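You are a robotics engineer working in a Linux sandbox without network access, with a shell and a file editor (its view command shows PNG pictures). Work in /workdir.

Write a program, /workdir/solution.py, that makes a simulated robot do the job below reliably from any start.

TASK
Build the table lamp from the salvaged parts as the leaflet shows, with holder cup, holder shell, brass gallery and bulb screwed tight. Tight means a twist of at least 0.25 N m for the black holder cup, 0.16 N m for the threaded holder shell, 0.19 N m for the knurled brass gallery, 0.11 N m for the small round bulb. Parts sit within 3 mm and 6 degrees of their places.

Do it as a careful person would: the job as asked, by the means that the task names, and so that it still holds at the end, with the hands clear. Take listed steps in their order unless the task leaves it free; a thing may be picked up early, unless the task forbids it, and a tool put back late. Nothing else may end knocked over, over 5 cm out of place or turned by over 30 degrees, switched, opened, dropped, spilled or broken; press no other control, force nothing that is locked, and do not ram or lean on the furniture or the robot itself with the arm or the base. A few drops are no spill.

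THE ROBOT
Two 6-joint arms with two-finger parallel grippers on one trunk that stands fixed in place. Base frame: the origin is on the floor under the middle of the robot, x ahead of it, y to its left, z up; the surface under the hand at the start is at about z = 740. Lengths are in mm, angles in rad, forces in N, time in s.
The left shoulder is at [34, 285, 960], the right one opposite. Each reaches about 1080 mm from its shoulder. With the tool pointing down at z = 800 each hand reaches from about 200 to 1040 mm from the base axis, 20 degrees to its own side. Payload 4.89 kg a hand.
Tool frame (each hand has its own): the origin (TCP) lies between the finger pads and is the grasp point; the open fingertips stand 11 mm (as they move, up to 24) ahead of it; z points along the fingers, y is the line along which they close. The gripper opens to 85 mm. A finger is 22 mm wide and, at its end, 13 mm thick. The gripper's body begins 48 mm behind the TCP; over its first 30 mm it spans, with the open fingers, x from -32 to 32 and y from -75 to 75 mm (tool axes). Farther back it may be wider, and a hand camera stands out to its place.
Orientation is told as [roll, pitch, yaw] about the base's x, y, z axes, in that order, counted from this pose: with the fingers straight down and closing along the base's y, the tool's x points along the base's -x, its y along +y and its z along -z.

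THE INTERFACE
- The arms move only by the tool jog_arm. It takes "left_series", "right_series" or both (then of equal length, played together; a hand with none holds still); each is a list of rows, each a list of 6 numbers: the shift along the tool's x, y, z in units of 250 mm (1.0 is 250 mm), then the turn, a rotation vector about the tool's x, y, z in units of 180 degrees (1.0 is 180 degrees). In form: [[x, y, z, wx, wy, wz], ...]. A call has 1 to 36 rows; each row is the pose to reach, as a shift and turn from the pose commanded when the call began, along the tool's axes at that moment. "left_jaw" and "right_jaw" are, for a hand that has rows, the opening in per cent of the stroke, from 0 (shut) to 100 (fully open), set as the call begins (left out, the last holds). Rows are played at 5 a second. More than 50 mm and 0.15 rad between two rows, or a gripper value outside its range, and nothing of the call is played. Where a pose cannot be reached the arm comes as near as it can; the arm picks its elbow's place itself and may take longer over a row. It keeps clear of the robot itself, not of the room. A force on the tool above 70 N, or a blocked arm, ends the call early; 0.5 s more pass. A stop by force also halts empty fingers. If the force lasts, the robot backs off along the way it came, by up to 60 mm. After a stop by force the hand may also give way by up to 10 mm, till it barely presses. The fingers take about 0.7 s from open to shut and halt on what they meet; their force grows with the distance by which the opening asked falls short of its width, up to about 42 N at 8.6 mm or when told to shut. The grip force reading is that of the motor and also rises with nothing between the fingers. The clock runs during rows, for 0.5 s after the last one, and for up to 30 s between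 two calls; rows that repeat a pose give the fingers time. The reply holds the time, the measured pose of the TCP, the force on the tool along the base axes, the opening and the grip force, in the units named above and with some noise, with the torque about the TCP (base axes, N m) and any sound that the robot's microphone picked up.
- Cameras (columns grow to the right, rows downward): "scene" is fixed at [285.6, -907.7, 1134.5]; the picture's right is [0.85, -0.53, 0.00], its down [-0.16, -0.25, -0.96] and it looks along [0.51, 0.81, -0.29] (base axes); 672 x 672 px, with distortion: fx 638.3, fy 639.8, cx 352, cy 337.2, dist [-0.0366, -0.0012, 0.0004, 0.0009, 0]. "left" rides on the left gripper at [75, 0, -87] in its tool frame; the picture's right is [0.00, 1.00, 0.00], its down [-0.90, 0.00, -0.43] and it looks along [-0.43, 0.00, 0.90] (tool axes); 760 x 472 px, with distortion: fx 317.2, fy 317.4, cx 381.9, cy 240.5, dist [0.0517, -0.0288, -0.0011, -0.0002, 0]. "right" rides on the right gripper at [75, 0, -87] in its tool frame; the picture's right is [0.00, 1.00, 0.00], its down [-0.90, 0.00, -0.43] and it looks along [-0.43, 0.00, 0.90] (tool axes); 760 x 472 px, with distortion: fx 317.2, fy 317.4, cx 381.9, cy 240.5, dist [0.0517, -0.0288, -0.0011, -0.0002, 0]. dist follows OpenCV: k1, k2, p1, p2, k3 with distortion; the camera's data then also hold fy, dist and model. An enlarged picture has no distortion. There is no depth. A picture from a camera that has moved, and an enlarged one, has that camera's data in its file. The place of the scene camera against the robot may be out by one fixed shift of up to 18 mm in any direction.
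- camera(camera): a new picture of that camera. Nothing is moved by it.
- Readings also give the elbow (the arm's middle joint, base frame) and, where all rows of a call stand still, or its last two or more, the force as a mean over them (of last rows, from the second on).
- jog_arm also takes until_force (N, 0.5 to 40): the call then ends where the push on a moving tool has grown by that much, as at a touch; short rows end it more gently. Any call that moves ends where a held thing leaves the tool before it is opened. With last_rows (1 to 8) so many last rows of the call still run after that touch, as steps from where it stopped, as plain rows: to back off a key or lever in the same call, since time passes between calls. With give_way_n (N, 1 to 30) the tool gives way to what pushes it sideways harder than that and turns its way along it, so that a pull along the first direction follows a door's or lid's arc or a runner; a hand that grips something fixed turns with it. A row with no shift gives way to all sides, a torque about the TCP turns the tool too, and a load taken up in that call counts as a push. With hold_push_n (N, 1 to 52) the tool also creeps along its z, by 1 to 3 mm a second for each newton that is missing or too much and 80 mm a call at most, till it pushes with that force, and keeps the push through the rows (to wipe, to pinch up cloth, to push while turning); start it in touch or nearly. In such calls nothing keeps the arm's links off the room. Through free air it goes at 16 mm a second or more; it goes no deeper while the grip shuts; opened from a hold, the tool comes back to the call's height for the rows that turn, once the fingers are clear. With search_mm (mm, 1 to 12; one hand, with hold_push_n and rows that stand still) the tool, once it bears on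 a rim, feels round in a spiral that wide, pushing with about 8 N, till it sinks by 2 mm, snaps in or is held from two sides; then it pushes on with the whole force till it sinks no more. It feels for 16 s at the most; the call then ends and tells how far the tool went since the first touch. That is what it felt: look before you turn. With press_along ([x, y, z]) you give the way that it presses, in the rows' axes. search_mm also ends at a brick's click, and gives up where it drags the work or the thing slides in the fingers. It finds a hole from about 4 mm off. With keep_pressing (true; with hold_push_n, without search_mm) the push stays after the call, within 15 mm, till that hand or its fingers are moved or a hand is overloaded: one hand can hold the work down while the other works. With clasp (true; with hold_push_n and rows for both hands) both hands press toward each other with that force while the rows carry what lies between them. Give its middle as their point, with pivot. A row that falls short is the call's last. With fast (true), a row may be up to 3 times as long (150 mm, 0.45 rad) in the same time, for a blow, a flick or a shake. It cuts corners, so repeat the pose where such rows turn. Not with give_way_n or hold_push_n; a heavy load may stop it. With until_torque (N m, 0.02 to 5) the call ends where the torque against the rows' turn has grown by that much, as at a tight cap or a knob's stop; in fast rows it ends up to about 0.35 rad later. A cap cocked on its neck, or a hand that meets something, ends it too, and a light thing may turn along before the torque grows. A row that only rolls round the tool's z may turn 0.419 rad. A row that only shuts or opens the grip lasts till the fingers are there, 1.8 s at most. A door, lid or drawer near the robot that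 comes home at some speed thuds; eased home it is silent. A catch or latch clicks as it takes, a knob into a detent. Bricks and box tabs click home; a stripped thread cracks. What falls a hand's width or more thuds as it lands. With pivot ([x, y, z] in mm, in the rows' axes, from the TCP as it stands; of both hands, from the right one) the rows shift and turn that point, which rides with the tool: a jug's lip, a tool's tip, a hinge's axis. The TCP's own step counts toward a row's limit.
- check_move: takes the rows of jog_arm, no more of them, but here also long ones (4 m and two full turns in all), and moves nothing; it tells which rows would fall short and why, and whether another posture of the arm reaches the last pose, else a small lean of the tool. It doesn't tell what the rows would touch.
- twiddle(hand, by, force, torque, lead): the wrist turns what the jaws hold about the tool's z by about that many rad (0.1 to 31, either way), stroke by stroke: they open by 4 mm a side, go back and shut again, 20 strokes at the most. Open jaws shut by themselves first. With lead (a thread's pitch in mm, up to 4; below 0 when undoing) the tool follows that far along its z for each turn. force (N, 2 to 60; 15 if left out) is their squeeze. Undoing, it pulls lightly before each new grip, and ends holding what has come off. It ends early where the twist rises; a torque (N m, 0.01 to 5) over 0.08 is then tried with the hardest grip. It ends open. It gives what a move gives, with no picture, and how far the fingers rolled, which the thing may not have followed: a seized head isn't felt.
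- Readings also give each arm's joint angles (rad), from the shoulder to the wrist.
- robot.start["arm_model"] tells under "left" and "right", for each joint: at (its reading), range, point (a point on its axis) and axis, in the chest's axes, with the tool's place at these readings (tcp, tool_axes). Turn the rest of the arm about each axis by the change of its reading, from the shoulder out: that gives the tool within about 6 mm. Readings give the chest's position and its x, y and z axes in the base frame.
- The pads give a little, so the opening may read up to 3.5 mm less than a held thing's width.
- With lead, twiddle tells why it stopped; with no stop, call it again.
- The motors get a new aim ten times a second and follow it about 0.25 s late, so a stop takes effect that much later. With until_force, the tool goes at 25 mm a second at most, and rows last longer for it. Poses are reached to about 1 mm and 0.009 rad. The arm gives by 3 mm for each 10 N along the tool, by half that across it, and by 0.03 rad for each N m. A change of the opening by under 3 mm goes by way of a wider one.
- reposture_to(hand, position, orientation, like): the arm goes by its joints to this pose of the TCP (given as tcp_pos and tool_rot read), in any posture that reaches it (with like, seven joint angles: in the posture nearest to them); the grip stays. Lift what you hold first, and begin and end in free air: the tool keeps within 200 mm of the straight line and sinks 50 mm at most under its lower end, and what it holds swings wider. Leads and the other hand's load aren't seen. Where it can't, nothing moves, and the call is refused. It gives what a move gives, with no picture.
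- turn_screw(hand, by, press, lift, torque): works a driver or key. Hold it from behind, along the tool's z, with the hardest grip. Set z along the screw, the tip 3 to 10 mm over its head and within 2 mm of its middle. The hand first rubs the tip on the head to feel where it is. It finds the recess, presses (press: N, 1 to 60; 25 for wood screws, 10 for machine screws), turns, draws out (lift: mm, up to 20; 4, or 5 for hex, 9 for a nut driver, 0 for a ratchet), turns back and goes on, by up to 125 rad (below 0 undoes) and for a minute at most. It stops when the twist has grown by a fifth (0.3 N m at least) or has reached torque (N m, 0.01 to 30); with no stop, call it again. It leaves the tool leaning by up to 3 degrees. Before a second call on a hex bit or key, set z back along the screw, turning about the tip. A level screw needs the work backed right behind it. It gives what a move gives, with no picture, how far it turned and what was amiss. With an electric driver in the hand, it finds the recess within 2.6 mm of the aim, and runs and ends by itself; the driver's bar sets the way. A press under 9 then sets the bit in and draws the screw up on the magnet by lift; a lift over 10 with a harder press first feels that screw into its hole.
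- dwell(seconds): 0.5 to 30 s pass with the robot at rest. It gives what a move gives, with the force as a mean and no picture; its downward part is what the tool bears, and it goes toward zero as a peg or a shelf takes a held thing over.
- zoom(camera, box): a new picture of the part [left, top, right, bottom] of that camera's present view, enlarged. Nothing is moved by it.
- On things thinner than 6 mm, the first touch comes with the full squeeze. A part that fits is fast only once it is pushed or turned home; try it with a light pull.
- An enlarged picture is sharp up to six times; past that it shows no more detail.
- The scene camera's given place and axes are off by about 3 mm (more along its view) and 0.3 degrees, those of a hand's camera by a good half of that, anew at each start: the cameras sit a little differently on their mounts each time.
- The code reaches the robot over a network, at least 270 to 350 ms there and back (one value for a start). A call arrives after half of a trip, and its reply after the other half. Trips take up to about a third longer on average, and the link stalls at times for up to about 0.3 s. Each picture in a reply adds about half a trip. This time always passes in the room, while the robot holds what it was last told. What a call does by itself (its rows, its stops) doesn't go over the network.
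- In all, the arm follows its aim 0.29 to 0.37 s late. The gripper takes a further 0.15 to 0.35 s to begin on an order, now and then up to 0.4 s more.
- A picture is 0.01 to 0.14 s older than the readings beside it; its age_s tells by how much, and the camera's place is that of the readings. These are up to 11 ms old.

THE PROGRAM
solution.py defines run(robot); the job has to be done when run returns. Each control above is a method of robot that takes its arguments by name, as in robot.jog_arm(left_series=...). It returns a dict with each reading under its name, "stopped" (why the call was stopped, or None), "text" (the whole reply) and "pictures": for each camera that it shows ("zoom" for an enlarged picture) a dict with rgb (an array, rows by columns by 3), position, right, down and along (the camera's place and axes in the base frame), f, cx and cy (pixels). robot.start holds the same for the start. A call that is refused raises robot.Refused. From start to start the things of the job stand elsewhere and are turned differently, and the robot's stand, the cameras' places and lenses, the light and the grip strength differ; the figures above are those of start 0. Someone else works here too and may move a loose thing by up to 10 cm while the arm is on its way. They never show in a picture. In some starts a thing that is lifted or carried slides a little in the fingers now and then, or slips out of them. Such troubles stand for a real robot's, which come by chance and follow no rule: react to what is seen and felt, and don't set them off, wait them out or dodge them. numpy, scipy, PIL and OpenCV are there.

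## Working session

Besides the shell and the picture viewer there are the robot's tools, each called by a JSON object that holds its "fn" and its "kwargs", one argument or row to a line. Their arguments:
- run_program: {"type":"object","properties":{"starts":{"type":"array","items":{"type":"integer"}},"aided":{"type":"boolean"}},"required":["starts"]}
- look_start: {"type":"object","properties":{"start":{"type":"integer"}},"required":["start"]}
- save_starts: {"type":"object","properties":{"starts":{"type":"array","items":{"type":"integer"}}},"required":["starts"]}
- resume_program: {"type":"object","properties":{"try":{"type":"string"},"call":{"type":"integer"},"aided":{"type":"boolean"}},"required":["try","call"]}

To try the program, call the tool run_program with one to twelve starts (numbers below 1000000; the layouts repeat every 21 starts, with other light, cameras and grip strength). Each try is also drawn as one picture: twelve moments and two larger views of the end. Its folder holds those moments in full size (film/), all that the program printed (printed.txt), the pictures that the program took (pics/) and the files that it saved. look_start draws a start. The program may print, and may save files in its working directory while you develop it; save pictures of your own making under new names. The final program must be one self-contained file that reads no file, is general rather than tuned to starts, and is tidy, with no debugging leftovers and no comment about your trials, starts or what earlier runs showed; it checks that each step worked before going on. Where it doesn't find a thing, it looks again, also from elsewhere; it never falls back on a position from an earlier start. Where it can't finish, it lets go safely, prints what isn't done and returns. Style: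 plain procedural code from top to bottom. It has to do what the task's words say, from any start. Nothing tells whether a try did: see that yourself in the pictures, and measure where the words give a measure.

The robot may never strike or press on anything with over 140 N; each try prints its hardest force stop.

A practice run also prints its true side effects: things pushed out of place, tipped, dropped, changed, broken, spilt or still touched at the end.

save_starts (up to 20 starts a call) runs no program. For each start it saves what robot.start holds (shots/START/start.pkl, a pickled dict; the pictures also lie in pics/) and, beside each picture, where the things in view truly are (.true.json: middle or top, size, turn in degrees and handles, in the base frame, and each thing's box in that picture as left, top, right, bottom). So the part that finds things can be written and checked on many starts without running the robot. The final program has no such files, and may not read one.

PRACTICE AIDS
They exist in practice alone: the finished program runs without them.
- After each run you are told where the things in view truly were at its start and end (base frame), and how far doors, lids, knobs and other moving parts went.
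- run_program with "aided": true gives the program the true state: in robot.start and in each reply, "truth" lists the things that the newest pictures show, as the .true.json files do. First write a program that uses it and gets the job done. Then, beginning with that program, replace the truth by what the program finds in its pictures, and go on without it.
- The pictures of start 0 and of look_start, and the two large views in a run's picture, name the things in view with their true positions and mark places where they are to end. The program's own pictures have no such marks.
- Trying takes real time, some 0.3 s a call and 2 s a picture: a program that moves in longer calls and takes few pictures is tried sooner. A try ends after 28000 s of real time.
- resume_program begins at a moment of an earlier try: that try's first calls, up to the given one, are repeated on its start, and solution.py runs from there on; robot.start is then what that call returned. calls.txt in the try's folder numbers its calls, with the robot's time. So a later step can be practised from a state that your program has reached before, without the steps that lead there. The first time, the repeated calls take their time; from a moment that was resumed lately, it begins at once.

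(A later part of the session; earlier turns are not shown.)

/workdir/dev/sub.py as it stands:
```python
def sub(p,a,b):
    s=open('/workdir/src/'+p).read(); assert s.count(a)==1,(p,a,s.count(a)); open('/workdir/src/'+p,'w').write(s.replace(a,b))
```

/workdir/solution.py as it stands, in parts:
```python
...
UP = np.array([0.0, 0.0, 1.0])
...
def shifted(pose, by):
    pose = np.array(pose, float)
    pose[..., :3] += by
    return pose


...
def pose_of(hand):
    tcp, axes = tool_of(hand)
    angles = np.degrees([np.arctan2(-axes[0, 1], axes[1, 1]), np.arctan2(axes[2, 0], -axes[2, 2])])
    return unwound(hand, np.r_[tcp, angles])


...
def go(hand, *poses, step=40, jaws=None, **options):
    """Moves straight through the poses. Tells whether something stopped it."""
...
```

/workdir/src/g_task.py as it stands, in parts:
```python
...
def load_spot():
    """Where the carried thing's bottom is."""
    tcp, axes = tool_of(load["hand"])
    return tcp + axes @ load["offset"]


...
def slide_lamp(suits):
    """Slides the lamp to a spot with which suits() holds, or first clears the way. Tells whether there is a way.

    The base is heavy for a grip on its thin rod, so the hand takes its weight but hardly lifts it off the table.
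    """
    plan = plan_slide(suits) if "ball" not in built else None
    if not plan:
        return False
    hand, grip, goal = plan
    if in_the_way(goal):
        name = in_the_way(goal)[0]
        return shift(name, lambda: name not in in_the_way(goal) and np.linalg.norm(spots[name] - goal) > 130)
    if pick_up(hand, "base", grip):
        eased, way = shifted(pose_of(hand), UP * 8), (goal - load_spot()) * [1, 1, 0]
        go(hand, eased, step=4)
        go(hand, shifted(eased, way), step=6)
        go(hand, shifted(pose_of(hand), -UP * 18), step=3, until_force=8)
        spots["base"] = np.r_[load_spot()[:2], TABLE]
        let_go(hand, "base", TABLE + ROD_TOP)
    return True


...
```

```bash
cd /workdir && python3 - <<'E'
exec(open('dev/sub.py').read())
sub('g_task.py','''        eased, way = shifted(pose_of(hand), UP * 8), (goal - load_spot()) * [1, 1, 0]
        go(hand, eased, step=4)
        go(hand, shifted(eased, way), step=6)
        go(hand, shifted(pose_of(hand), -UP * 18), step=3, until_force=8)
''','''        start, way = pose_of(hand), (goal - load_spot()) * [1, 1, 0]
        go(hand, shifted(start, UP * 8), step=4)
        go(hand, shifted(start, way + UP * 8), step=6)
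        go(hand, shifted(start, way - UP * 8), step=3, until_force=8)
''')
E
./build.sh; awk 'length>120' solution.py | wc -l; cat src/b_vision.py src/c_find.py
```

```text
1282 solution.py
0


# ---------------------------------------------------------------- pictures

def fingertip(gap):
    """How far the fingertips stand ahead of the TCP at this opening."""
    return 11 + 0.94 * (np.sqrt(57.2 ** 2 - (gap / 2 - 4.9) ** 2) - 43.1)


def camera_of(view, error=None):
    """Place and axes of a view's camera, corrected for how it sits on its mount."""
    error = mount_error[view["hand"]] if error is None else error
    axes = Rotation.from_rotvec(error[3:]).as_matrix() @ view["axes"]
    return view["place"] + error[:3] @ view["axes"], axes


def project(view, points, error=None):
    """Pixels of points in the base frame; those far outside the lens's field get -1000."""
    place, axes = camera_of(view, error)
    x, y, depth = np.moveaxis((points - place) @ axes.T, -1, 0)
    x, y = x / np.maximum(depth, 1), y / np.maximum(depth, 1)
    k1, k2, p1, p2, k3 = view["dist"]
    r2 = np.minimum(x * x + y * y, 3.0)
    gain = 1 + k1 * r2 + k2 * r2 ** 2 + k3 * r2 ** 3
    bent = np.stack([x * gain + 2 * p1 * x * y + p2 * (r2 + 2 * x * x),
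                     y * gain + p1 * (r2 + 2 * y * y) + 2 * p2 * x * y], -1)
    return np.where((r2 < 3.0)[..., None], bent * view["f"] + view["centre"], -1000.0)


def sample(image, pixels):
    pixels = np.asarray(pixels, np.float32)
    return cv2.remap(image, pixels[..., 0], pixels[..., 1], cv2.INTER_LINEAR, borderValue=0)


def colours(view, pixels):
    return sample(view["rgb"], pixels).astype(np.float32) / 64


def tints(view, pixels):
    """Brightness, red over green and green over blue, all as logarithms."""
    return np.log(colours(view, pixels) + 8) @ np.array([[1 / 3, 1, 0], [1 / 3, -1, 1], [1 / 3, 0, -1]], np.float32)


def in_sight(view, pixels):
    return sample(view["open"], pixels) == 255


def unblocked_pixels(view, tcp, axes, gap):
    """255 where the picture shows the room, 0 where it shows the hand's own gripper."""
    mask = np.full(view["rgb"].shape[:2], 255, np.uint8)
    tip = fingertip(gap)
    boxes = [((-60, 19), (-45, 45), (-80, -52))]
    for side in (-1, 1):
        boxes.append(((-12, 11), side * (gap / 2 + np.array([-0.7, 12])), (tip - 40, tip - 1)))
        boxes.append(((-16, 14), side * (gap / 2 + np.array([-2, 24])), (tip - 62, tip - 38)))
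        boxes.append(((-18, 20), side * np.array([gap / 4 + 6, gap / 4 + 52]), (-62, tip - 53)))
    place, camera_axes = camera_of(view)
    for box in boxes:
        corners = (tcp + np.array(np.meshgrid(*box)).reshape(3, -1).T @ axes.T - place) @ camera_axes.T
        pixels = corners[:, :2] / np.maximum(corners[:, 2:], 4) * view["f"] + view["centre"]
        cv2.fillConvexPoly(mask, cv2.convexHull(pixels.astype(np.int32)), 0)
    return mask


def make_view(hand, picture, tcp, axes, gap):
    """A picture, slightly smoothed, with its camera."""
    rgb = cv2.GaussianBlur(picture["rgb"].astype(np.uint16) * 64, (0, 0), 0.6)
    view = dict(hand=hand, rgb=rgb, place=np.array(picture["position"], float),
                axes=np.array([picture["right"], picture["down"], picture["along"]], float),
                f=np.array([picture["f"], picture.get("fy", picture["f"])]),
                centre=np.array([picture["cx"], picture["cy"]]) - 0.5, dist=picture.get("dist", np.zeros(5)))
    view["open"] = unblocked_pixels(view, tcp, axes, gap)
    return view


def ramp(value, low, high):
    return np.clip((value - low) / (high - low), 0, 1)


def likeness(colour, view, pixels):
    """How much these pixels look like a colour, from 0 to 1, judged against the table's tint."""
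    light, red, yellow = np.moveaxis(tints(view, pixels) - table_tint[view["hand"]], -1, 0)
    if colour == "brass":
        return ramp(yellow, .10, .26) * ramp(red - .45 * yellow, .07, .02)
    if colour == "oak":
        return ramp(red, .05, .17) * ramp(yellow, .03, .10) * ramp(red - .45 * yellow, 0, .03)
    if colour == "brown":
        return ramp(red, .02, .12) * ramp(yellow - .5 * red, .03, -.03) * ramp(light, -.1, -.3)
    if colour == "green":
        return ramp(red, -.06, -.2)
    if colour in ("white", "porcelain"):
        white = ramp(yellow + .1 * light, -.025, -.065) * ramp(light, -.4, -.2) * ramp(red, -.16, -.11)
        contacts = ramp(yellow + .3 * light, .05, .1) * ramp(yellow, .4, .3) * ramp(red - .45 * yellow, .05, .02)
        return white if colour == "white" else np.maximum(white, 0.6 * contacts)
    if colour == "dark":
        grey = ramp(light, -.25, -.6) * ramp(yellow, -.03, -.08)
        return np.maximum(grey, ramp(light, -.15, -1.2)) * ramp(abs(red + .06), .18, .12)
    if colour == "cream":
        return ramp(yellow, .02, .055) * ramp(yellow, .22, .16) * ramp(abs(red), .06, .04) * ramp(light, -.3, -.2)
    return ramp(abs(yellow), .06, .04) * ramp(abs(red), .045, .03) * ramp(abs(light + .1), .55, .45)


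# ---------------------------------------------------------------- fitting outlines to pictures

ROUND = np.radians(np.arange(0, 360, 5))
NORMALS = np.stack([np.cos(ROUND), np.sin(ROUND)], 1)
SURFACES = {name: np.array([(r * c, r * s, z) for r, z in part["outline"] for c, s in NORMALS])
            for name, part in PARTS.items()}


def placed(points, spot):
    """A part's points in the base frame. A spot is its bottom's middle; a rotation vector (degrees) may follow."""
    return spot[:3] + (Rotation.from_rotvec(spot[3:], degrees=True).apply(points) if len(spot) > 3 else points)


def edges(name, view, spot, reach):
    """Looks for the part's edge within reach (mm) of where its outline would be with its bottom at spot.

    For each direction in the picture it gives the outermost point of the part, the edge's pixel,
    whether that place can be seen, and how far the edge is to be trusted.
    """
    points = SURFACES[name]
    pixels = project(view, placed(points, spot))
    outer = (pixels @ NORMALS.T).argmax(0)
    place, axes = camera_of(view)
    pixel_size = max((placed(points.mean(0), spot) - place) @ axes[2], 1) / view["f"][0]
    step = max(0.1, pixel_size / 4)
    span, count = int(max(2.0, 2.5 * pixel_size) / step), int(reach / step) + 1
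    offsets = np.arange(-count - span, count + span + 1) * step / pixel_size
    lines = pixels[outer, None] + NORMALS[:, None] * offsets[:, None]
    sums = ndimage.convolve1d(np.cumsum(likeness(PARTS[name]["colour"], view, lines), 1), [.5, .5, 0], 1)
    fall = (2 * sums[:, span:-span] - sums[:, :-2 * span] - sums[:, 2 * span:]) / span
    change = ndimage.gaussian_filter1d(colours(view, lines) @ CONTRAST, 2.0, 1, order=1)
    clear = ndimage.minimum_filter1d(in_sight(view, lines), span + 1, 1)[:, span:-span]
    best = (ramp(fall, 0, 0.7) ** 2 * clear * np.linalg.norm(change, axis=2)[:, span:-span]).argmax(1)
    seen = clear[:, count] & (pixels.min() > -999)
    return dict(points=points[outer], pixels=pixels[outer] + NORMALS * offsets[best + span, None], size=pixel_size,
                seen=seen, trust=seen * ramp((fall * clear)[np.arange(len(best)), best], 0.1, 0.3))


def misfit(view, spot, edge, error=None):
    """Distances (mm) from the outline at spot to the edge that was found."""
    return ((project(view, placed(edge["points"], spot), error) - edge["pixels"]) * NORMALS).sum(1) * edge["size"]


def solve_robustly(off, slope, trust, reach, stiffness, stretch):
    """The change of the unknowns that best cancels off, outliers aside, against springs on each unknown."""
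    change = np.zeros(slope.shape[1])
    for scale in np.geomspace(reach, reach / 4, 6):
        weighted = slope.T * trust / (1 + ((off + slope @ change) / scale) ** 2)
        change = -np.linalg.solve(weighted @ slope + np.diag(stiffness), weighted @ off + stiffness * stretch)
    return change


def fit_outline(name, views, guess, reach=8.0, springs=(0.05, 0.05, 1e6)):
    """Moves the part from guess, against a spring on each of its values, till its outline lies on its edges.

    Gives its spot and the share of the outline that fits.
    """
    spot = np.array(guess, float)
    for reach in np.geomspace(reach, 2.0, 4):
        found = [(view, edges(name, view, spot, reach)) for view in views]
        off, *moved = [np.concatenate([misfit(view, spot + way, edge) for view, edge in found])
                       for way in (0, *np.eye(len(spot)))]
        slope, trust = (moved - off).T, np.concatenate([edge["trust"] for _, edge in found])
        change = solve_robustly(off, slope, trust, reach, np.array(springs), spot - guess)
        spot += change
    seen = sum(edge["seen"].sum() for _, edge in found)
    return spot, (trust / (1 + ((off + slope @ change) / 1.2) ** 4)).sum() / max(seen, 40)


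def axis_of(spot):
    return placed(UP, spot) - spot[:3]


def under_middle(name, spot):
    """The point of the table under the part's middle."""
    return np.r_[placed(UP * height(name) / 2, spot)[:2], TABLE]


def marked(name, view, spot):
    """How well the view shows the part's mark, if it has one."""
    if "mark" not in PARTS[name]:
        return 0.0
    colour, size, level = PARTS[name]["mark"]
    pixels = project(view, placed(np.c_[size * NORMALS, np.full(len(NORMALS), level)], spot))[None]
    return (likeness(colour, view, pixels) * in_sight(view, pixels)).mean()


def filled(name, view, spot):
    """How much more the view has the part's colour inside its outline than around it."""
    pixels = project(view, placed(SURFACES[name], spot))
    middle = pixels.mean(0)
    rim = NORMALS / (NORMALS @ NORMALS.T / ((pixels - middle) @ NORMALS.T + 0.1).max(0)).max(1, keepdims=True)
    rings = middle + np.multiply.outer([0.6, 0.87, 1.13, 1.4], rim)
    like = likeness(PARTS[name]["colour"], view, rings) * in_sight(view, rings)
    return like[:2].mean() - like[2:].mean()


def solid(name):
    """The part's surface and the middle of its bottom, which the bulb's outline leaves out."""
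    return np.vstack([np.zeros(3), SURFACES[name]])


def fit_posture(name, views, near):
    """Fits the part upright, upside down and lying every way round. Gives the best spot and how well it fits."""
    lying = PARTS[name]["lying"] * NORMALS if "lying" in PARTS[name] else 90 * NORMALS[::3]
    fits = []
    for rank, turn in enumerate([(0, 0), (180, 0), *lying]):
        guess = np.r_[0, 0, 0, turn, 0]
        guess[:3] = np.r_[near[:2] - under_middle(name, guess)[:2], TABLE - placed(solid(name), guess)[:, 2].min()]
        stiffness = 1e3 if rank < 2 or "lying" in PARTS[name] else 0.05
        spot, share = fit_outline(name, views, guess, 10, (0.05, 0.05, 0.5) + (stiffness,) * 3)
        mark, fill = np.mean([(marked(name, view, spot), filled(name, view, spot)) for view in views], 0)
        afloat = min(0.1 * abs(placed(solid(name), spot)[:, 2].min() - TABLE), 0.3)
        if name not in SAME_BOTH_WAYS or axis_of(spot)[2] > -0.5:
            fits.append((share + fill + mark - afloat + 0.05 * (rank == 0), spot, (share + fill) / 2))
    return max(fits, key=lambda fit: fit[0])[1:]


def calibrate_cameras(views, found):
    """Finds how each hand's camera sits on its mount, so that all views agree on where things stand."""
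    for reach in (9.0, 6.0, 3.0, 2.0, 2.0):
        offs, slopes, trusts = [], [], []
        for view in views:
            error, first = mount_error[view["hand"]], 6 * list(HANDS).index(view["hand"])
            for k, (name, spot) in enumerate(found.items()):
                edge = edges(name, view, spot, reach)
                if edge["trust"].sum() < 25:
                    continue
                off = misfit(view, spot, edge)
                slope = np.zeros((len(off), 12 + 2 * len(found)))
                for axis, way in enumerate(np.diag(MOUNT_SPREAD)):
                    slope[:, first + axis] = misfit(view, spot, edge, error + way) - off
                for axis, way in enumerate(np.eye(3)[:2]):
                    slope[:, 12 + 2 * k + axis] = misfit(view, spot + way, edge) - off
                offs.append(off)
                slopes.append(slope)
                trusts.append(edge["trust"])
        if not offs:
            return
        stretch = np.concatenate([mount_error[hand] / MOUNT_SPREAD for hand in HANDS] + [np.zeros(2 * len(found))])
        stiffness = np.r_[np.full(12, 1.0), np.full(2 * len(found), 0.05)]
        change = solve_robustly(np.hstack(offs), np.vstack(slopes), np.hstack(trusts), reach, stiffness, stretch)
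        for hand, part in zip(HANDS, change[:12].reshape(2, 6)):
            mount_error[hand] = mount_error[hand] + part * MOUNT_SPREAD
        for name, shift in zip(found, change[12:].reshape(-1, 2)):
            found[name] = found[name] + np.r_[shift, 0]


# ---------------------------------------------------------------- finding things on the table

CELL = 4.0
GRID = np.stack(np.meshgrid(np.arange(400, 1300, CELL), np.arange(-760, 680, CELL), indexing="ij"), -1)
table_room = np.zeros(GRID.shape[:2])   # each cell's distance from the table's edge and the clutter


def seen_from_above(colour, views, level):
    """Likeness to a colour of each grid cell at this height, per view; nan where a view doesn't show it."""
    points = np.dstack([GRID, np.full(GRID.shape[:2], TABLE + level)])
    layers = []
    for view in views:
        pixels = project(view, points)
        steep = np.linalg.norm(GRID - view["place"][:2], axis=2) < 1.35 * (view["place"][2] - TABLE)
        layers.append(np.where(steep & in_sight(view, pixels), likeness(colour, view, pixels), np.nan))
    return np.array(layers, np.float32)


def table_top(views):
    """The grid cells that are seen to be bare table, and all cells of the table top that are in view."""
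    layers = seen_from_above("table", views, 0)
    bare = ndimage.binary_opening(np.nan_to_num(layers).max(0) > 0.6, iterations=2)
    labels, _ = ndimage.label(bare)
    cells = np.argwhere(bare & (labels == np.bincount(labels[bare], minlength=1).argmax()))
    top = np.zeros(bare.shape, np.uint8)
    if len(cells):
        cv2.fillConvexPoly(top, cv2.convexHull(cells[:, ::-1].astype(np.int32)), 1)
    return bare, (top > 0) & np.isfinite(layers).any(0)


def ring_mean(image, inner, outer):
    """For each grid cell, the image's mean over a ring (mm) around it."""
    steps = np.arange(-np.ceil(outer / CELL), np.ceil(outer / CELL) + 1) * CELL
    distance = np.hypot(*np.meshgrid(steps, steps))
    kernel = ((distance >= inner) & (distance <= outer)).astype(np.float32)
    return cv2.filter2D(image.astype(np.float32), -1, kernel / kernel.sum())


def footprint(name):
    """The radius that the part takes up on the table, allowing for one that may have fallen over."""
    return extent(name) if name in doubtful else radius(name)


def candidates(name, views, bare, top):
    """Places where the part may be, as (score, name, spot)."""
    part, size, room, fallen = PARTS[name], radius(name), footprint(name), name in doubtful
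    upright = max(z for r, z in part["outline"] if r > size - 0.6), 0.6 * size, size - 1, size + 4
    lying = size, 0, (size + room) / 2, room + 2
    blob = np.zeros(bare.shape)
    for level, inner, outer, beyond in [upright] + [lying] * fallen:
        layers = seen_from_above(part["colour"], views, level)
        mean = np.nansum(layers, 0) / np.maximum(np.isfinite(layers).sum(0), 1)
        blob = np.maximum(blob, ring_mean(mean, inner, outer) - ring_mean(mean, beyond, beyond + 8))
    around = ring_mean(bare, room + 12, room + 35) / np.maximum(ring_mean(top, room + 12, room + 35), 0.3)
    alone = ramp(around + 0.25 * fallen, 0.45, 0.75) * ndimage.binary_erosion(top, iterations=3)
    alone *= ramp(abs(GRID[..., 1]), 720, 570) * ramp(GRID[..., 0], 1250, 1150)
    blob *= alone
    peaks = np.argwhere((blob == ndimage.maximum_filter(blob, 9)) & (blob > 0.1))
    found = []
    for cell in sorted(map(tuple, peaks), key=lambda cell: -blob[cell])[:10]:
        showing = [view for view, layer in zip(views, layers) if np.isfinite(layer[cell])]
        if showing:
            spot, share = fit_outline(name, showing, np.r_[GRID[cell], TABLE])
            if fallen and share < 0.7:
                showing.sort(key=lambda view: np.linalg.norm(view["place"][:2] - GRID[cell]))
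                spot, share = fit_posture(name, showing[:3], GRID[cell])
                spot, share = under_middle(name, spot), 0.9 * share
            witnesses = min(len(showing) + 1.5, len(views) + 1.5, 4) / min(len(views) + 1.5, 4)
            misses = sum(np.linalg.norm(spot - other) < 15 for other in ruled_out[name])
            found.append((share * min(1.0, 0.6 + blob[cell]) * alone[cell] * witnesses * 0.7 ** misses, name, spot))
    return found


def find_parts(names, views, taken=(), least=0.3):
    """Spots of those of the named parts that the views show, away from the spots that are taken."""
    table, found = table_top(views), {}
    guesses = [guess for name in names for guess in candidates(name, views, *table)]
    for score, name, spot in sorted(guesses, key=lambda guess: -guess[0]):
        free = all(np.linalg.norm(spot[:2] - other[:2]) > 30 for other in [*taken, *found.values()])
        if name not in found and free and score > least:
            found[name] = spot
    return found
```

{"fn": "run_program", "kwargs": {
  "starts": [300,301,302,303,304,305,306,307,308,309,310,311]
}}

```text
start 300: the program ran to its end; ended at 945 s after 466 calls; force stops 0; side effects: none; picture: runs/025_start300/film.png
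truly, at the start (base frame, mm): cast iron lamp base middle [728.0, -23.0, 816.0], turned -22.0 degrees; brass foot cup middle [694.0, 335.0, 746.0], turned -80.0 degrees; turned oak barrel middle [710.0, -373.0, 752.0], turned -171.0 degrees; brown reel insulator middle [707.0, 220.0, 754.0], turned 157.0 degrees; white porcelain disc middle [662.0, -190.0, 747.0], turned 2.0 degrees; green glazed ball middle [994.0, -60.0, 754.0], turned -121.0 degrees; brass neck sleeve middle [916.0, -92.0, 747.0], turned -111.0 degrees; porcelain holder insert middle [721.0, -486.0, 753.0], turned -155.0 degrees; cream glass shade middle [852.0, -243.0, 780.0], turned 95.0 degrees; black holder cup middle [758.0, -196.0, 754.0], turned 78.0 degrees; threaded holder shell middle [806.0, 157.0, 759.0], turned -137.0 degrees; knurled brass gallery middle [888.0, -373.0, 748.0], turned 8.0 degrees; small round bulb middle [863.0, 54.0, 776.0], turned 38.0 degrees
truly, at the end (base frame, mm): cast iron lamp base middle [729.0, -23.0, 816.0], turned -23.0 degrees; brass foot cup middle [727.0, -24.0, 768.0], turned 0.0 degrees; turned oak barrel middle [728.0, -24.0, 786.0], turned 131.0 degrees; brown reel insulator middle [728.0, -26.0, 812.0], turned -144.0 degrees; white porcelain disc middle [728.0, -25.0, 833.0], turned 2.0 degrees; green glazed ball middle [728.0, -25.0, 854.0], turned -119.0 degrees; brass neck sleeve middle [728.0, -24.0, 875.0], turned -111.0 degrees; cream glass shade middle [729.0, -25.0, 969.0], turned 92.0 degrees; black holder cup middle [728.0, -25.0, 896.0], turned 45.0 degrees; threaded holder shell middle [728.0, -25.0, 923.0], turned -144.0 degrees; knurled brass gallery middle [728.0, -25.0, 927.0], turned 180.0 degrees; small round bulb middle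 [728.0, -25.0, 957.0], turned 37.0 degrees
The holder cup is screwed home; the twist reads 0.32 N m.
The shell is screwed home; the twist reads 0.25 N m.
The gallery is screwed home; the twist reads 0.34 N m.
The bulb is screwed home; the twist reads 0.17 N m.
The lamp is built.

start 301: the program ran to its end; ended at 1032 s after 516 calls; force stops 0; side effects: none; picture: runs/025_start301/film.png
truly, at the start (base frame, mm): cast iron lamp base middle [856.0, 96.0, 816.0], turned -77.0 degrees; brass foot cup middle [749.0, 244.0, 746.0], turned -141.0 degrees; turned oak barrel middle [704.0, -227.0, 752.0], turned -141.0 degrees; brown reel insulator middle [892.0, 435.0, 754.0], turned -87.0 degrees; white porcelain disc middle [1024.0, 24.0, 747.0], turned -51.0 degrees; green glazed ball middle [1025.0, -69.0, 754.0], turned -136.0 degrees; brass neck sleeve middle [729.0, -43.0, 747.0], turned 51.0 degrees; porcelain holder insert middle [861.0, -229.0, 753.0], turned 80.0 degrees; cream glass shade middle [928.0, -85.0, 780.0], turned -22.0 degrees; black holder cup middle [793.0, -308.0, 754.0], turned -20.0 degrees; threaded holder shell middle [735.0, 363.0, 759.0], turned 22.0 degrees; knurled brass gallery middle [790.0, -177.0, 748.0], turned -4.0 degrees; small round bulb middle [927.0, 258.0, 776.0], turned -118.0 degrees
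truly, at the end (base frame, mm): cast iron lamp base middle [834.0, 105.0, 816.0], turned -79.0 degrees; brass foot cup middle [832.0, 104.0, 768.0], turned -141.0 degrees; turned oak barrel middle [832.0, 104.0, 786.0], turned -140.0 degrees; brown reel insulator middle [832.0, 104.0, 812.0], turned -98.0 degrees; white porcelain disc middle [831.0, 104.0, 833.0], turned -48.0 degrees; green glazed ball middle [832.0, 105.0, 854.0], turned -136.0 degrees; brass neck sleeve middle [831.0, 104.0, 875.0], turned 51.0 degrees; cream glass shade middle [832.0, 103.0, 969.0], turned -52.0 degrees; black holder cup middle [832.0, 104.0, 896.0], turned -111.0 degrees; threaded holder shell middle [832.0, 104.0, 923.0], turned -8.0 degrees; knurled brass gallery middle [832.0, 104.0, 927.0], turned 167.0 degrees; small round bulb middle [832.0, 104.0, 957.0], turned -121.0 degrees
The holder cup is screwed home; the twist reads 0.30 N m.
The shell is screwed home; the twist reads 0.27 N m.
The gallery is screwed home; the twist reads 0.33 N m.
The bulb is screwed home; the twist reads 0.18 N m.
The lamp is built.

start 302: the program ran to its end; ended at 949 s after 461 calls; force stops 0; side effects: none; picture: runs/025_start302/film.png
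truly, at the start (base frame, mm): cast iron lamp base middle [761.0, -30.0, 816.0], turned 4.0 degrees; brass foot cup middle [735.0, 292.0, 746.0], turned -49.0 degrees; turned oak barrel middle [704.0, -155.0, 752.0], turned 94.0 degrees; brown reel insulator middle [923.0, 282.0, 754.0], turned 96.0 degrees; white porcelain disc middle [616.0, 85.0, 747.0], turned -29.0 degrees; green glazed ball middle [650.0, -4.0, 754.0], turned -68.0 degrees; brass neck sleeve middle [938.0, 23.0, 747.0], turned -177.0 degrees; porcelain holder insert middle [618.0, -243.0, 753.0], turned 59.0 degrees; cream glass shade middle [790.0, -181.0, 780.0], turned -122.0 degrees; black holder cup middle [882.0, -88.0, 754.0], turned -85.0 degrees; threaded holder shell middle [783.0, 97.0, 759.0], turned -122.0 degrees; knurled brass gallery middle [639.0, -398.0, 748.0], turned -82.0 degrees; small round bulb middle [944.0, 186.0, 776.0], turned 134.0 degrees
truly, at the end (base frame, mm): cast iron lamp base middle [762.0, -26.0, 816.0], turned 0.0 degrees; brass foot cup middle [761.0, -28.0, 768.0], turned -13.0 degrees; turned oak barrel middle [762.0, -27.0, 786.0], turned 100.0 degrees; brown reel insulator middle [762.0, -29.0, 812.0], turned 92.0 degrees; white porcelain disc middle [761.0, -27.0, 833.0], turned -34.0 degrees; green glazed ball middle [762.0, -28.0, 854.0], turned -73.0 degrees; brass neck sleeve middle [761.0, -28.0, 875.0], turned 178.0 degrees; cream glass shade middle [763.0, -28.0, 969.0], turned -122.0 degrees; black holder cup middle [762.0, -28.0, 896.0], turned -127.0 degrees; threaded holder shell middle [762.0, -28.0, 923.0], turned -137.0 degrees; knurled brass gallery middle [762.0, -28.0, 927.0], turned 78.0 degrees; small round bulb middle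 [762.0, -28.0, 957.0], turned 128.0 degrees
The holder cup is screwed home; the twist reads 0.35 N m.
The shell is screwed home; the twist reads 0.25 N m.
The gallery is screwed home; the twist reads 0.30 N m.
The bulb is screwed home; the twist reads 0.18 N m.
The lamp is built.

start 303: the program ran to its end; ended at 1051 s after 548 calls; force stops 0; side effects: none; picture: runs/025_start303/film.png
truly, at the start (base frame, mm): cast iron lamp base middle [695.0, 155.0, 816.0], turned -173.0 degrees; brass foot cup middle [847.0, 1.0, 746.0], turned 176.0 degrees; turned oak barrel middle [713.0, -237.0, 752.0], turned -164.0 degrees; brown reel insulator middle [696.0, 317.0, 754.0], turned -119.0 degrees; white porcelain disc middle [684.0, -351.0, 747.0], turned -23.0 degrees; green glazed ball middle [567.0, 106.0, 754.0], turned 16.0 degrees; brass neck sleeve middle [657.0, -30.0, 747.0], turned 93.0 degrees; porcelain holder insert middle [565.0, -6.0, 753.0], turned -32.0 degrees; cream glass shade middle [611.0, -172.0, 780.0], turned 21.0 degrees; black holder cup middle [866.0, 88.0, 754.0], turned 142.0 degrees; threaded holder shell middle [800.0, 436.0, 759.0], turned -93.0 degrees; knurled brass gallery middle [760.0, -137.0, 748.0], turned 12.0 degrees; small round bulb middle [605.0, 276.0, 776.0], turned 167.0 degrees; wooden bulb stand middle [830.0, 190.0, 751.0], turned -90.0 degrees
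truly, at the end (base frame, mm): cast iron lamp base middle [695.0, 155.0, 816.0], turned -173.0 degrees; brass foot cup middle [694.0, 157.0, 768.0], turned -174.0 degrees; turned oak barrel middle [694.0, 157.0, 786.0], turned 136.0 degrees; brown reel insulator middle [694.0, 157.0, 812.0], turned -79.0 degrees; white porcelain disc middle [695.0, 157.0, 833.0], turned -23.0 degrees; green glazed ball middle [695.0, 156.0, 854.0], turned 16.0 degrees; brass neck sleeve middle [694.0, 156.0, 875.0], turned 92.0 degrees; cream glass shade middle [694.0, 157.0, 969.0], turned 21.0 degrees; black holder cup middle [694.0, 157.0, 896.0], turned 114.0 degrees; threaded holder shell middle [694.0, 157.0, 923.0], turned -96.0 degrees; knurled brass gallery middle [694.0, 157.0, 927.0], turned -178.0 degrees; small round bulb middle [694.0, 157.0, 957.0], turned 164.0 degrees
The holder cup is screwed home; the twist reads 0.35 N m.
The shell is screwed home; the twist reads 0.31 N m.
The gallery is screwed home; the twist reads 0.30 N m.
The bulb is screwed home; the twist reads 0.19 N m.
The lamp is built.

start 304: the program ran to its end; ended at 1011 s after 500 calls; force stops 0; side effects: none; picture: runs/025_start304/film.png
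truly, at the start (base frame, mm): cast iron lamp base middle [823.0, 47.0, 816.0], turned 11.0 degrees; brass foot cup middle [652.0, 117.0, 746.0], turned -104.0 degrees; turned oak barrel middle [680.0, -168.0, 752.0], turned 87.0 degrees; brown reel insulator middle [835.0, 185.0, 754.0], turned -137.0 degrees; white porcelain disc middle [807.0, -301.0, 747.0], turned -53.0 degrees; green glazed ball middle [739.0, 245.0, 754.0], turned 178.0 degrees; brass neck sleeve middle [888.0, 314.0, 747.0], turned -148.0 degrees; porcelain holder insert middle [718.0, -245.0, 753.0], turned -2.0 degrees; cream glass shade middle [890.0, -278.0, 780.0], turned -65.0 degrees; black holder cup middle [914.0, -86.0, 754.0], turned 29.0 degrees; threaded holder shell middle [680.0, 355.0, 759.0], turned 73.0 degrees; knurled brass gallery middle [695.0, -19.0, 748.0], turned -75.0 degrees; small round bulb middle [966.0, 92.0, 776.0], turned 138.0 degrees
truly, at the end (base frame, mm): cast iron lamp base middle [800.0, 42.0, 816.0], turned 11.0 degrees; brass foot cup middle [800.0, 41.0, 768.0], turned -115.0 degrees; turned oak barrel middle [801.0, 40.0, 786.0], turned 88.0 degrees; brown reel insulator middle [801.0, 40.0, 812.0], turned -136.0 degrees; white porcelain disc middle [800.0, 41.0, 833.0], turned -52.0 degrees; green glazed ball middle [800.0, 41.0, 854.0], turned 177.0 degrees; brass neck sleeve middle [801.0, 40.0, 875.0], turned -148.0 degrees; cream glass shade middle [801.0, 40.0, 969.0], turned -75.0 degrees; black holder cup middle [801.0, 40.0, 896.0], turned -13.0 degrees; threaded holder shell middle [801.0, 40.0, 923.0], turned 55.0 degrees; knurled brass gallery middle [801.0, 40.0, 927.0], turned 89.0 degrees; small round bulb middle [801.0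, 40.0, 957.0], turned 134.0 degrees
The holder cup is screwed home; the twist reads 0.32 N m.
The shell is screwed home; the twist reads 0.32 N m.
The gallery is screwed home; the twist reads 0.30 N m.
The bulb is screwed home; the twist reads 0.20 N m.
The lamp is built.

start 305: the program ran to its end; ended at 945 s after 474 calls; force stops 0; side effects: none; picture: runs/025_start305/film.png
truly, at the start (base frame, mm): cast iron lamp base middle [795.0, -39.0, 816.0], turned 173.0 degrees; brass foot cup middle [649.0, 241.0, 746.0], turned -86.0 degrees; turned oak barrel middle [679.0, -383.0, 752.0], turned 177.0 degrees; brown reel insulator middle [710.0, 125.0, 754.0], turned 122.0 degrees; white porcelain disc middle [664.0, -154.0, 747.0], turned 75.0 degrees; green glazed ball middle [631.0, 143.0, 754.0], turned -136.0 degrees; brass neck sleeve middle [608.0, 43.0, 747.0], turned 80.0 degrees; porcelain holder insert middle [633.0, -231.0, 753.0], turned -60.0 degrees; cream glass shade middle [761.0, -392.0, 780.0], turned 36.0 degrees; black holder cup middle [858.0, -249.0, 754.0], turned 65.0 degrees; threaded holder shell middle [763.0, 266.0, 759.0], turned 13.0 degrees; knurled brass gallery middle [717.0, -268.0, 748.0], turned 98.0 degrees; small round bulb middle [885.0, 193.0, 776.0], turned 141.0 degrees; wooden bulb stand middle [880.0, 90.0, 751.0], turned -90.0 degrees
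truly, at the end (base frame, mm): cast iron lamp base middle [795.0, -39.0, 816.0], turned 173.0 degrees; brass foot cup middle [795.0, -37.0, 768.0], turned -84.0 degrees; turned oak barrel middle [795.0, -37.0, 786.0], turned -178.0 degrees; brown reel insulator middle [796.0, -37.0, 812.0], turned 122.0 degrees; white porcelain disc middle [794.0, -37.0, 833.0], turned 74.0 degrees; green glazed ball middle [795.0, -36.0, 854.0], turned -135.0 degrees; brass neck sleeve middle [795.0, -36.0, 875.0], turned 77.0 degrees; cream glass shade middle [795.0, -36.0, 969.0], turned 36.0 degrees; black holder cup middle [795.0, -37.0, 896.0], turned 28.0 degrees; threaded holder shell middle [795.0, -37.0, 923.0], turned 4.0 degrees; knurled brass gallery middle [795.0, -37.0, 927.0], turned -91.0 degrees; small round bulb middle [795.0, -37.0, 957.0], turned 150.0 degrees
The holder cup is screwed home; the twist reads 0.30 N m.
The shell is screwed home; the twist reads 0.31 N m.
The gallery is screwed home; the twist reads 0.32 N m.
The bulb is screwed home; the twist reads 0.17 N m.
The lamp is built.

start 306: the program ran to its end; ended at 870 s after 455 calls; force stops 0; side effects: none; picture: runs/025_start306/film.png
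truly, at the start (base frame, mm): cast iron lamp base middle [750.0, -246.0, 816.0], turned -96.0 degrees; brass foot cup middle [974.0, 221.0, 746.0], turned -167.0 degrees; turned oak barrel middle [896.0, -503.0, 752.0], turned 45.0 degrees; brown reel insulator middle [710.0, 343.0, 754.0], turned 19.0 degrees; white porcelain disc middle [938.0, -370.0, 747.0], turned 46.0 degrees; green glazed ball middle [739.0, 99.0, 754.0], turned 119.0 degrees; brass neck sleeve middle [813.0, 132.0, 747.0], turned -81.0 degrees; porcelain holder insert middle [916.0, -196.0, 753.0], turned 17.0 degrees; cream glass shade middle [879.0, -30.0, 780.0], turned 16.0 degrees; black holder cup middle [698.0, -3.0, 754.0], turned -134.0 degrees; threaded holder shell middle [804.0, 226.0, 759.0], turned -17.0 degrees; knurled brass gallery middle [698.0, -392.0, 748.0], turned -171.0 degrees; small round bulb middle [725.0, -86.0, 776.0], turned 94.0 degrees
truly, at the end (base frame, mm): cast iron lamp base middle [750.0, -246.0, 816.0], turned -96.0 degrees; brass foot cup middle [748.0, -246.0, 768.0], turned -76.0 degrees; turned oak barrel middle [748.0, -246.0, 786.0], turned 44.0 degrees; brown reel insulator middle [747.0, -246.0, 812.0], turned 99.0 degrees; white porcelain disc middle [748.0, -246.0, 833.0], turned 45.0 degrees; green glazed ball middle [748.0, -246.0, 854.0], turned 119.0 degrees; brass neck sleeve middle [747.0, -246.0, 875.0], turned -91.0 degrees; cream glass shade middle [748.0, -247.0, 969.0], turned 16.0 degrees; black holder cup middle [748.0, -246.0, 896.0], turned -179.0 degrees; threaded holder shell middle [748.0, -246.0, 923.0], turned -43.0 degrees; knurled brass gallery middle [748.0, -246.0, 927.0], turned -7.0 degrees; small round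 bulb middle [748.0, -246.0, 957.0], turned 90.0 degrees
The holder cup is screwed home; the twist reads 0.33 N m.
The shell is screwed home; the twist reads 0.28 N m.
The gallery is screwed home; the twist reads 0.22 N m.
The bulb is screwed home; the twist reads 0.16 N m.
The lamp is built.

start 307: the program ran to its end; ended at 967 s after 482 calls; force stops 0; side effects: none; picture: runs/025_start307/film.png
truly, at the start (base frame, mm): cast iron lamp base middle [692.0, -70.0, 816.0], turned -90.0 degrees; brass foot cup middle [578.0, -194.0, 746.0], turned 171.0 degrees; turned oak barrel middle [896.0, -204.0, 752.0], turned -107.0 degrees; brown reel insulator middle [824.0, -62.0, 754.0], turned 115.0 degrees; white porcelain disc middle [627.0, 107.0, 747.0], turned 51.0 degrees; green glazed ball middle [751.0, 147.0, 754.0], turned 127.0 degrees; brass neck sleeve middle [604.0, 47.0, 747.0], turned 61.0 degrees; porcelain holder insert middle [653.0, -174.0, 753.0], turned -84.0 degrees; cream glass shade middle [737.0, -229.0, 780.0], turned -24.0 degrees; black holder cup middle [619.0, -303.0, 754.0], turned 80.0 degrees; threaded holder shell middle [793.0, 319.0, 759.0], turned -110.0 degrees; knurled brass gallery middle [672.0, -435.0, 748.0], turned -13.0 degrees; small round bulb middle [823.0, 197.0, 776.0], turned 2.0 degrees; wooden bulb stand middle [830.0, 90.0, 751.0], turned -90.0 degrees
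truly, at the end (base frame, mm): cast iron lamp base middle [692.0, -70.0, 816.0], turned -91.0 degrees; brass foot cup middle [690.0, -70.0, 768.0], turned -179.0 degrees; turned oak barrel middle [690.0, -70.0, 786.0], turned -108.0 degrees; brown reel insulator middle [690.0, -71.0, 812.0], turned 114.0 degrees; white porcelain disc middle [691.0, -69.0, 833.0], turned 50.0 degrees; green glazed ball middle [691.0, -69.0, 854.0], turned 127.0 degrees; brass neck sleeve middle [691.0, -70.0, 875.0], turned 61.0 degrees; cream glass shade middle [691.0, -69.0, 969.0], turned -24.0 degrees; black holder cup middle [690.0, -70.0, 896.0], turned 38.0 degrees; threaded holder shell middle [690.0, -70.0, 923.0], turned -124.0 degrees; knurled brass gallery middle [690.0, -70.0, 927.0], turned 156.0 degrees; small round bulb middle [690.0, -70.0, 957.0], turned 1.0 degrees
The holder cup is screwed home; the twist reads 0.29 N m.
The shell is screwed home; the twist reads 0.27 N m.
The gallery is screwed home; the twist reads 0.28 N m.
The bulb is screwed home; the twist reads 0.21 N m.
The lamp is built.

start 308: the program ran to its end; ended at 1014 s after 510 calls; force stops 0; side effects: none; picture: runs/025_start308/film.png
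truly, at the start (base frame, mm): cast iron lamp base middle [757.0, -26.0, 816.0], turned -176.0 degrees; brass foot cup middle [703.0, 227.0, 746.0], turned 62.0 degrees; turned oak barrel middle [777.0, -193.0, 752.0], turned -90.0 degrees; brown reel insulator middle [607.0, 28.0, 754.0], turned -56.0 degrees; white porcelain disc middle [909.0, 2.0, 747.0], turned -98.0 degrees; green glazed ball middle [819.0, 312.0, 754.0], turned 16.0 degrees; brass neck sleeve middle [756.0, 82.0, 747.0], turned -63.0 degrees; porcelain holder insert middle [637.0, -396.0, 753.0], turned 131.0 degrees; cream glass shade middle [898.0, -134.0, 780.0], turned 42.0 degrees; black holder cup middle [642.0, -98.0, 754.0], turned -121.0 degrees; threaded holder shell middle [623.0, 174.0, 759.0], turned -95.0 degrees; knurled brass gallery middle [688.0, -246.0, 748.0], turned -48.0 degrees; small round bulb middle [739.0, 341.0, 776.0], turned -103.0 degrees; wooden bulb stand middle [880.0, 140.0, 751.0], turned -90.0 degrees
truly, at the end (base frame, mm): cast iron lamp base middle [756.0, -26.0, 816.0], turned -175.0 degrees; brass foot cup middle [756.0, -24.0, 768.0], turned -27.0 degrees; turned oak barrel middle [756.0, -23.0, 786.0], turned -89.0 degrees; brown reel insulator middle [756.0, -25.0, 812.0], turned -65.0 degrees; white porcelain disc middle [757.0, -24.0, 833.0], turned -98.0 degrees; green glazed ball middle [756.0, -25.0, 854.0], turned 16.0 degrees; brass neck sleeve middle [756.0, -24.0, 875.0], turned -61.0 degrees; cream glass shade middle [757.0, -24.0, 969.0], turned 42.0 degrees; black holder cup middle [756.0, -24.0, 896.0], turned -162.0 degrees; threaded holder shell middle [756.0, -24.0, 923.0], turned -109.0 degrees; knurled brass gallery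 middle [756.0, -24.0, 927.0], turned 115.0 degrees; small round bulb middle [756.0, -24.0, 957.0], turned -106.0 degrees
The holder cup is screwed home; the twist reads 0.34 N m.
The shell is screwed home; the twist reads 0.27 N m.
The gallery is screwed home; the twist reads 0.25 N m.
The bulb is screwed home; the twist reads 0.17 N m.
The lamp is built.

start 309: the program ran to its end; ended at 902 s after 457 calls; force stops 0; side effects: none; picture: runs/025_start309/film.png
truly, at the start (base frame, mm): cast iron lamp base middle [721.0, -15.0, 816.0], turned 93.0 degrees; brass foot cup middle [771.0, 132.0, 746.0], turned 11.0 degrees; turned oak barrel middle [939.0, -145.0, 752.0], turned -13.0 degrees; brown reel insulator middle [694.0, 357.0, 754.0], turned 162.0 degrees; white porcelain disc middle [909.0, -55.0, 747.0], turned 108.0 degrees; green glazed ball middle [852.0, 81.0, 754.0], turned -32.0 degrees; brass neck sleeve middle [872.0, 210.0, 747.0], turned -170.0 degrees; porcelain holder insert middle [721.0, -266.0, 753.0], turned -48.0 degrees; cream glass shade middle [919.0, -265.0, 780.0], turned 100.0 degrees; black holder cup middle [835.0, -38.0, 754.0], turned -55.0 degrees; threaded holder shell middle [734.0, 220.0, 759.0], turned -40.0 degrees; knurled brass gallery middle [808.0, -341.0, 748.0], turned 134.0 degrees; small round bulb middle [858.0, 153.0, 776.0], turned 78.0 degrees; wooden bulb stand middle [930.0, 90.0, 751.0], turned -90.0 degrees
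truly, at the end (base frame, mm): cast iron lamp base middle [721.0, -15.0, 816.0], turned 92.0 degrees; brass foot cup middle [724.0, -15.0, 768.0], turned 11.0 degrees; turned oak barrel middle [723.0, -15.0, 786.0], turned -12.0 degrees; brown reel insulator middle [723.0, -15.0, 812.0], turned -137.0 degrees; white porcelain disc middle [724.0, -15.0, 833.0], turned 107.0 degrees; green glazed ball middle [723.0, -15.0, 854.0], turned -33.0 degrees; brass neck sleeve middle [723.0, -15.0, 875.0], turned -170.0 degrees; cream glass shade middle [724.0, -14.0, 969.0], turned 100.0 degrees; black holder cup middle [723.0, -15.0, 896.0], turned -88.0 degrees; threaded holder shell middle [723.0, -15.0, 923.0], turned -47.0 degrees; knurled brass gallery middle [723.0, -15.0, 927.0], turned -60.0 degrees; small round bulb middle [723.0, -15.0, 957.0], turned 75.0 degrees
The holder cup is screwed home; the twist reads 0.35 N m.
The shell is screwed home; the twist reads 0.26 N m.
The gallery is screwed home; the twist reads 0.28 N m.
The bulb is screwed home; the twist reads 0.19 N m.
The lamp is built.

start 310: the program ran to its end; ended at 1098 s after 558 calls; force stops 0; side effects: none; picture: runs/025_start310/film.png
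truly, at the start (base frame, mm): cast iron lamp base middle [881.0, -97.0, 816.0], turned 33.0 degrees; brass foot cup middle [871.0, 288.0, 746.0], turned -91.0 degrees; turned oak barrel middle [795.0, -427.0, 752.0], turned -175.0 degrees; brown reel insulator middle [746.0, 68.0, 754.0], turned -58.0 degrees; white porcelain disc middle [791.0, -310.0, 747.0], turned -8.0 degrees; green glazed ball middle [808.0, 181.0, 754.0], turned 63.0 degrees; brass neck sleeve middle [931.0, 223.0, 747.0], turned 155.0 degrees; porcelain holder insert middle [1091.0, -368.0, 753.0], turned 161.0 degrees; cream glass shade middle [854.0, -537.0, 780.0], turned 43.0 degrees; black holder cup middle [738.0, -65.0, 754.0], turned -86.0 degrees; threaded holder shell middle [733.0, 253.0, 759.0], turned -66.0 degrees; knurled brass gallery middle [970.0, -256.0, 748.0], turned -90.0 degrees; small round bulb middle [982.0, 134.0, 776.0], turned 139.0 degrees; wooden bulb stand middle [980.0, 40.0, 751.0], turned -90.0 degrees
truly, at the end (base frame, mm): cast iron lamp base middle [831.0, -101.0, 816.0], turned 37.0 degrees; brass foot cup middle [831.0, -102.0, 768.0], turned -92.0 degrees; turned oak barrel middle [833.0, -103.0, 786.0], turned -147.0 degrees; brown reel insulator middle [833.0, -103.0, 812.0], turned -60.0 degrees; white porcelain disc middle [833.0, -102.0, 833.0], turned -10.0 degrees; green glazed ball middle [833.0, -102.0, 854.0], turned 62.0 degrees; brass neck sleeve middle [832.0, -102.0, 875.0], turned 163.0 degrees; cream glass shade middle [831.0, -102.0, 969.0], turned 44.0 degrees; black holder cup middle [832.0, -102.0, 896.0], turned -130.0 degrees; threaded holder shell middle [832.0, -102.0, 923.0], turned -78.0 degrees; knurled brass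 gallery middle [832.0, -102.0, 927.0], turned 77.0 degrees; small round bulb middle [832.0, -102.0, 957.0], turned 138.0 degrees
The holder cup is screwed home; the twist reads 0.38 N m.
The shell is screwed home; the twist reads 0.27 N m.
The gallery is screwed home; the twist reads 0.31 N m.
The bulb is screwed home; the twist reads 0.15 N m.
The lamp is built.

start 311: the program ran to its end; ended at 1003 s after 510 calls; force stops 0; side effects: none; picture: runs/025_start311/film.png
truly, at the start (base frame, mm): cast iron lamp base middle [766.0, -179.0, 816.0], turned -43.0 degrees; brass foot cup middle [711.0, 278.0, 746.0], turned -14.0 degrees; turned oak barrel middle [664.0, -388.0, 752.0], turned -62.0 degrees; brown reel insulator middle [776.0, 4.0, 754.0], turned 47.0 degrees; white porcelain disc middle [1037.0, -355.0, 747.0], turned 168.0 degrees; green glazed ball middle [678.0, 97.0, 754.0], turned 35.0 degrees; brass neck sleeve middle [804.0, 154.0, 747.0], turned -58.0 degrees; porcelain holder insert middle [727.0, -311.0, 753.0], turned -80.0 degrees; cream glass shade middle [869.0, -342.0, 780.0], turned 0.0 degrees; black holder cup middle [924.0, -218.0, 754.0], turned 128.0 degrees; threaded holder shell middle [864.0, 338.0, 759.0], turned 122.0 degrees; knurled brass gallery middle [740.0, -433.0, 748.0], turned -173.0 degrees; small round bulb middle [937.0, 68.0, 776.0], turned -144.0 degrees; wooden bulb stand middle [895.0, 51.0, 751.0], turned -65.0 degrees
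truly, at the end (base frame, mm): cast iron lamp base middle [766.0, -178.0, 816.0], turned -45.0 degrees; brass foot cup middle [765.0, -179.0, 768.0], turned -15.0 degrees; turned oak barrel middle [765.0, -179.0, 786.0], turned -74.0 degrees; brown reel insulator middle [765.0, -179.0, 812.0], turned 45.0 degrees; white porcelain disc middle [765.0, -179.0, 833.0], turned 165.0 degrees; green glazed ball middle [765.0, -179.0, 854.0], turned 17.0 degrees; brass neck sleeve middle [764.0, -179.0, 875.0], turned -60.0 degrees; cream glass shade middle [765.0, -179.0, 969.0], turned -1.0 degrees; black holder cup middle [765.0, -179.0, 896.0], turned 79.0 degrees; threaded holder shell middle [765.0, -179.0, 923.0], turned 11.0 degrees; knurled brass gallery middle [765.0, -179.0, 927.0], turned -10.0 degrees; small round bulb middle [765.0, -179.0, 957.0], turned -159.0 degrees
The holder cup is screwed home; the twist reads 0.32 N m.
The shell is screwed home; the twist reads 0.28 N m.
The gallery is screwed home; the twist reads 0.29 N m.
The bulb is screwed home; the twist reads 0.18 N m.
The lamp is built.
```

```bash
cd /workdir && cp solution.py solution_v6.py.bak && rm -rf src_v6 && cp -r src src_v6 && cat dev/ends.py && python3 dev/ends.py pics/ends025.png runs/025_* && python3 dev/ends.py pics/ends022.png runs/022_*
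```

```text
import sys,glob,cv2,numpy as np
tiles=[]
for d in sys.argv[2:]:
    last=cv2.imread(sorted(glob.glob(d+'/film/*.png'))[-1]); h,w=last.shape[:2]
    t=last[:, (w-h)//2:(w+h)//2]; t=t[int(.2*h):int(.85*h), int(.2*h):int(.85*h)]
    t=cv2.resize(t,(440,440),interpolation=cv2.INTER_CUBIC)
    cv2.putText(t,d[-3:],(4,20),0,0.7,(0,0,255),2); tiles.append(t)
while len(tiles)%4: tiles.append(0*tiles[0])
cv2.imwrite(sys.argv[1],np.vstack([np.hstack(tiles[i:i+4]) for i in range(0,len(tiles),4)])); print(h,w)
400 640
400 640
```

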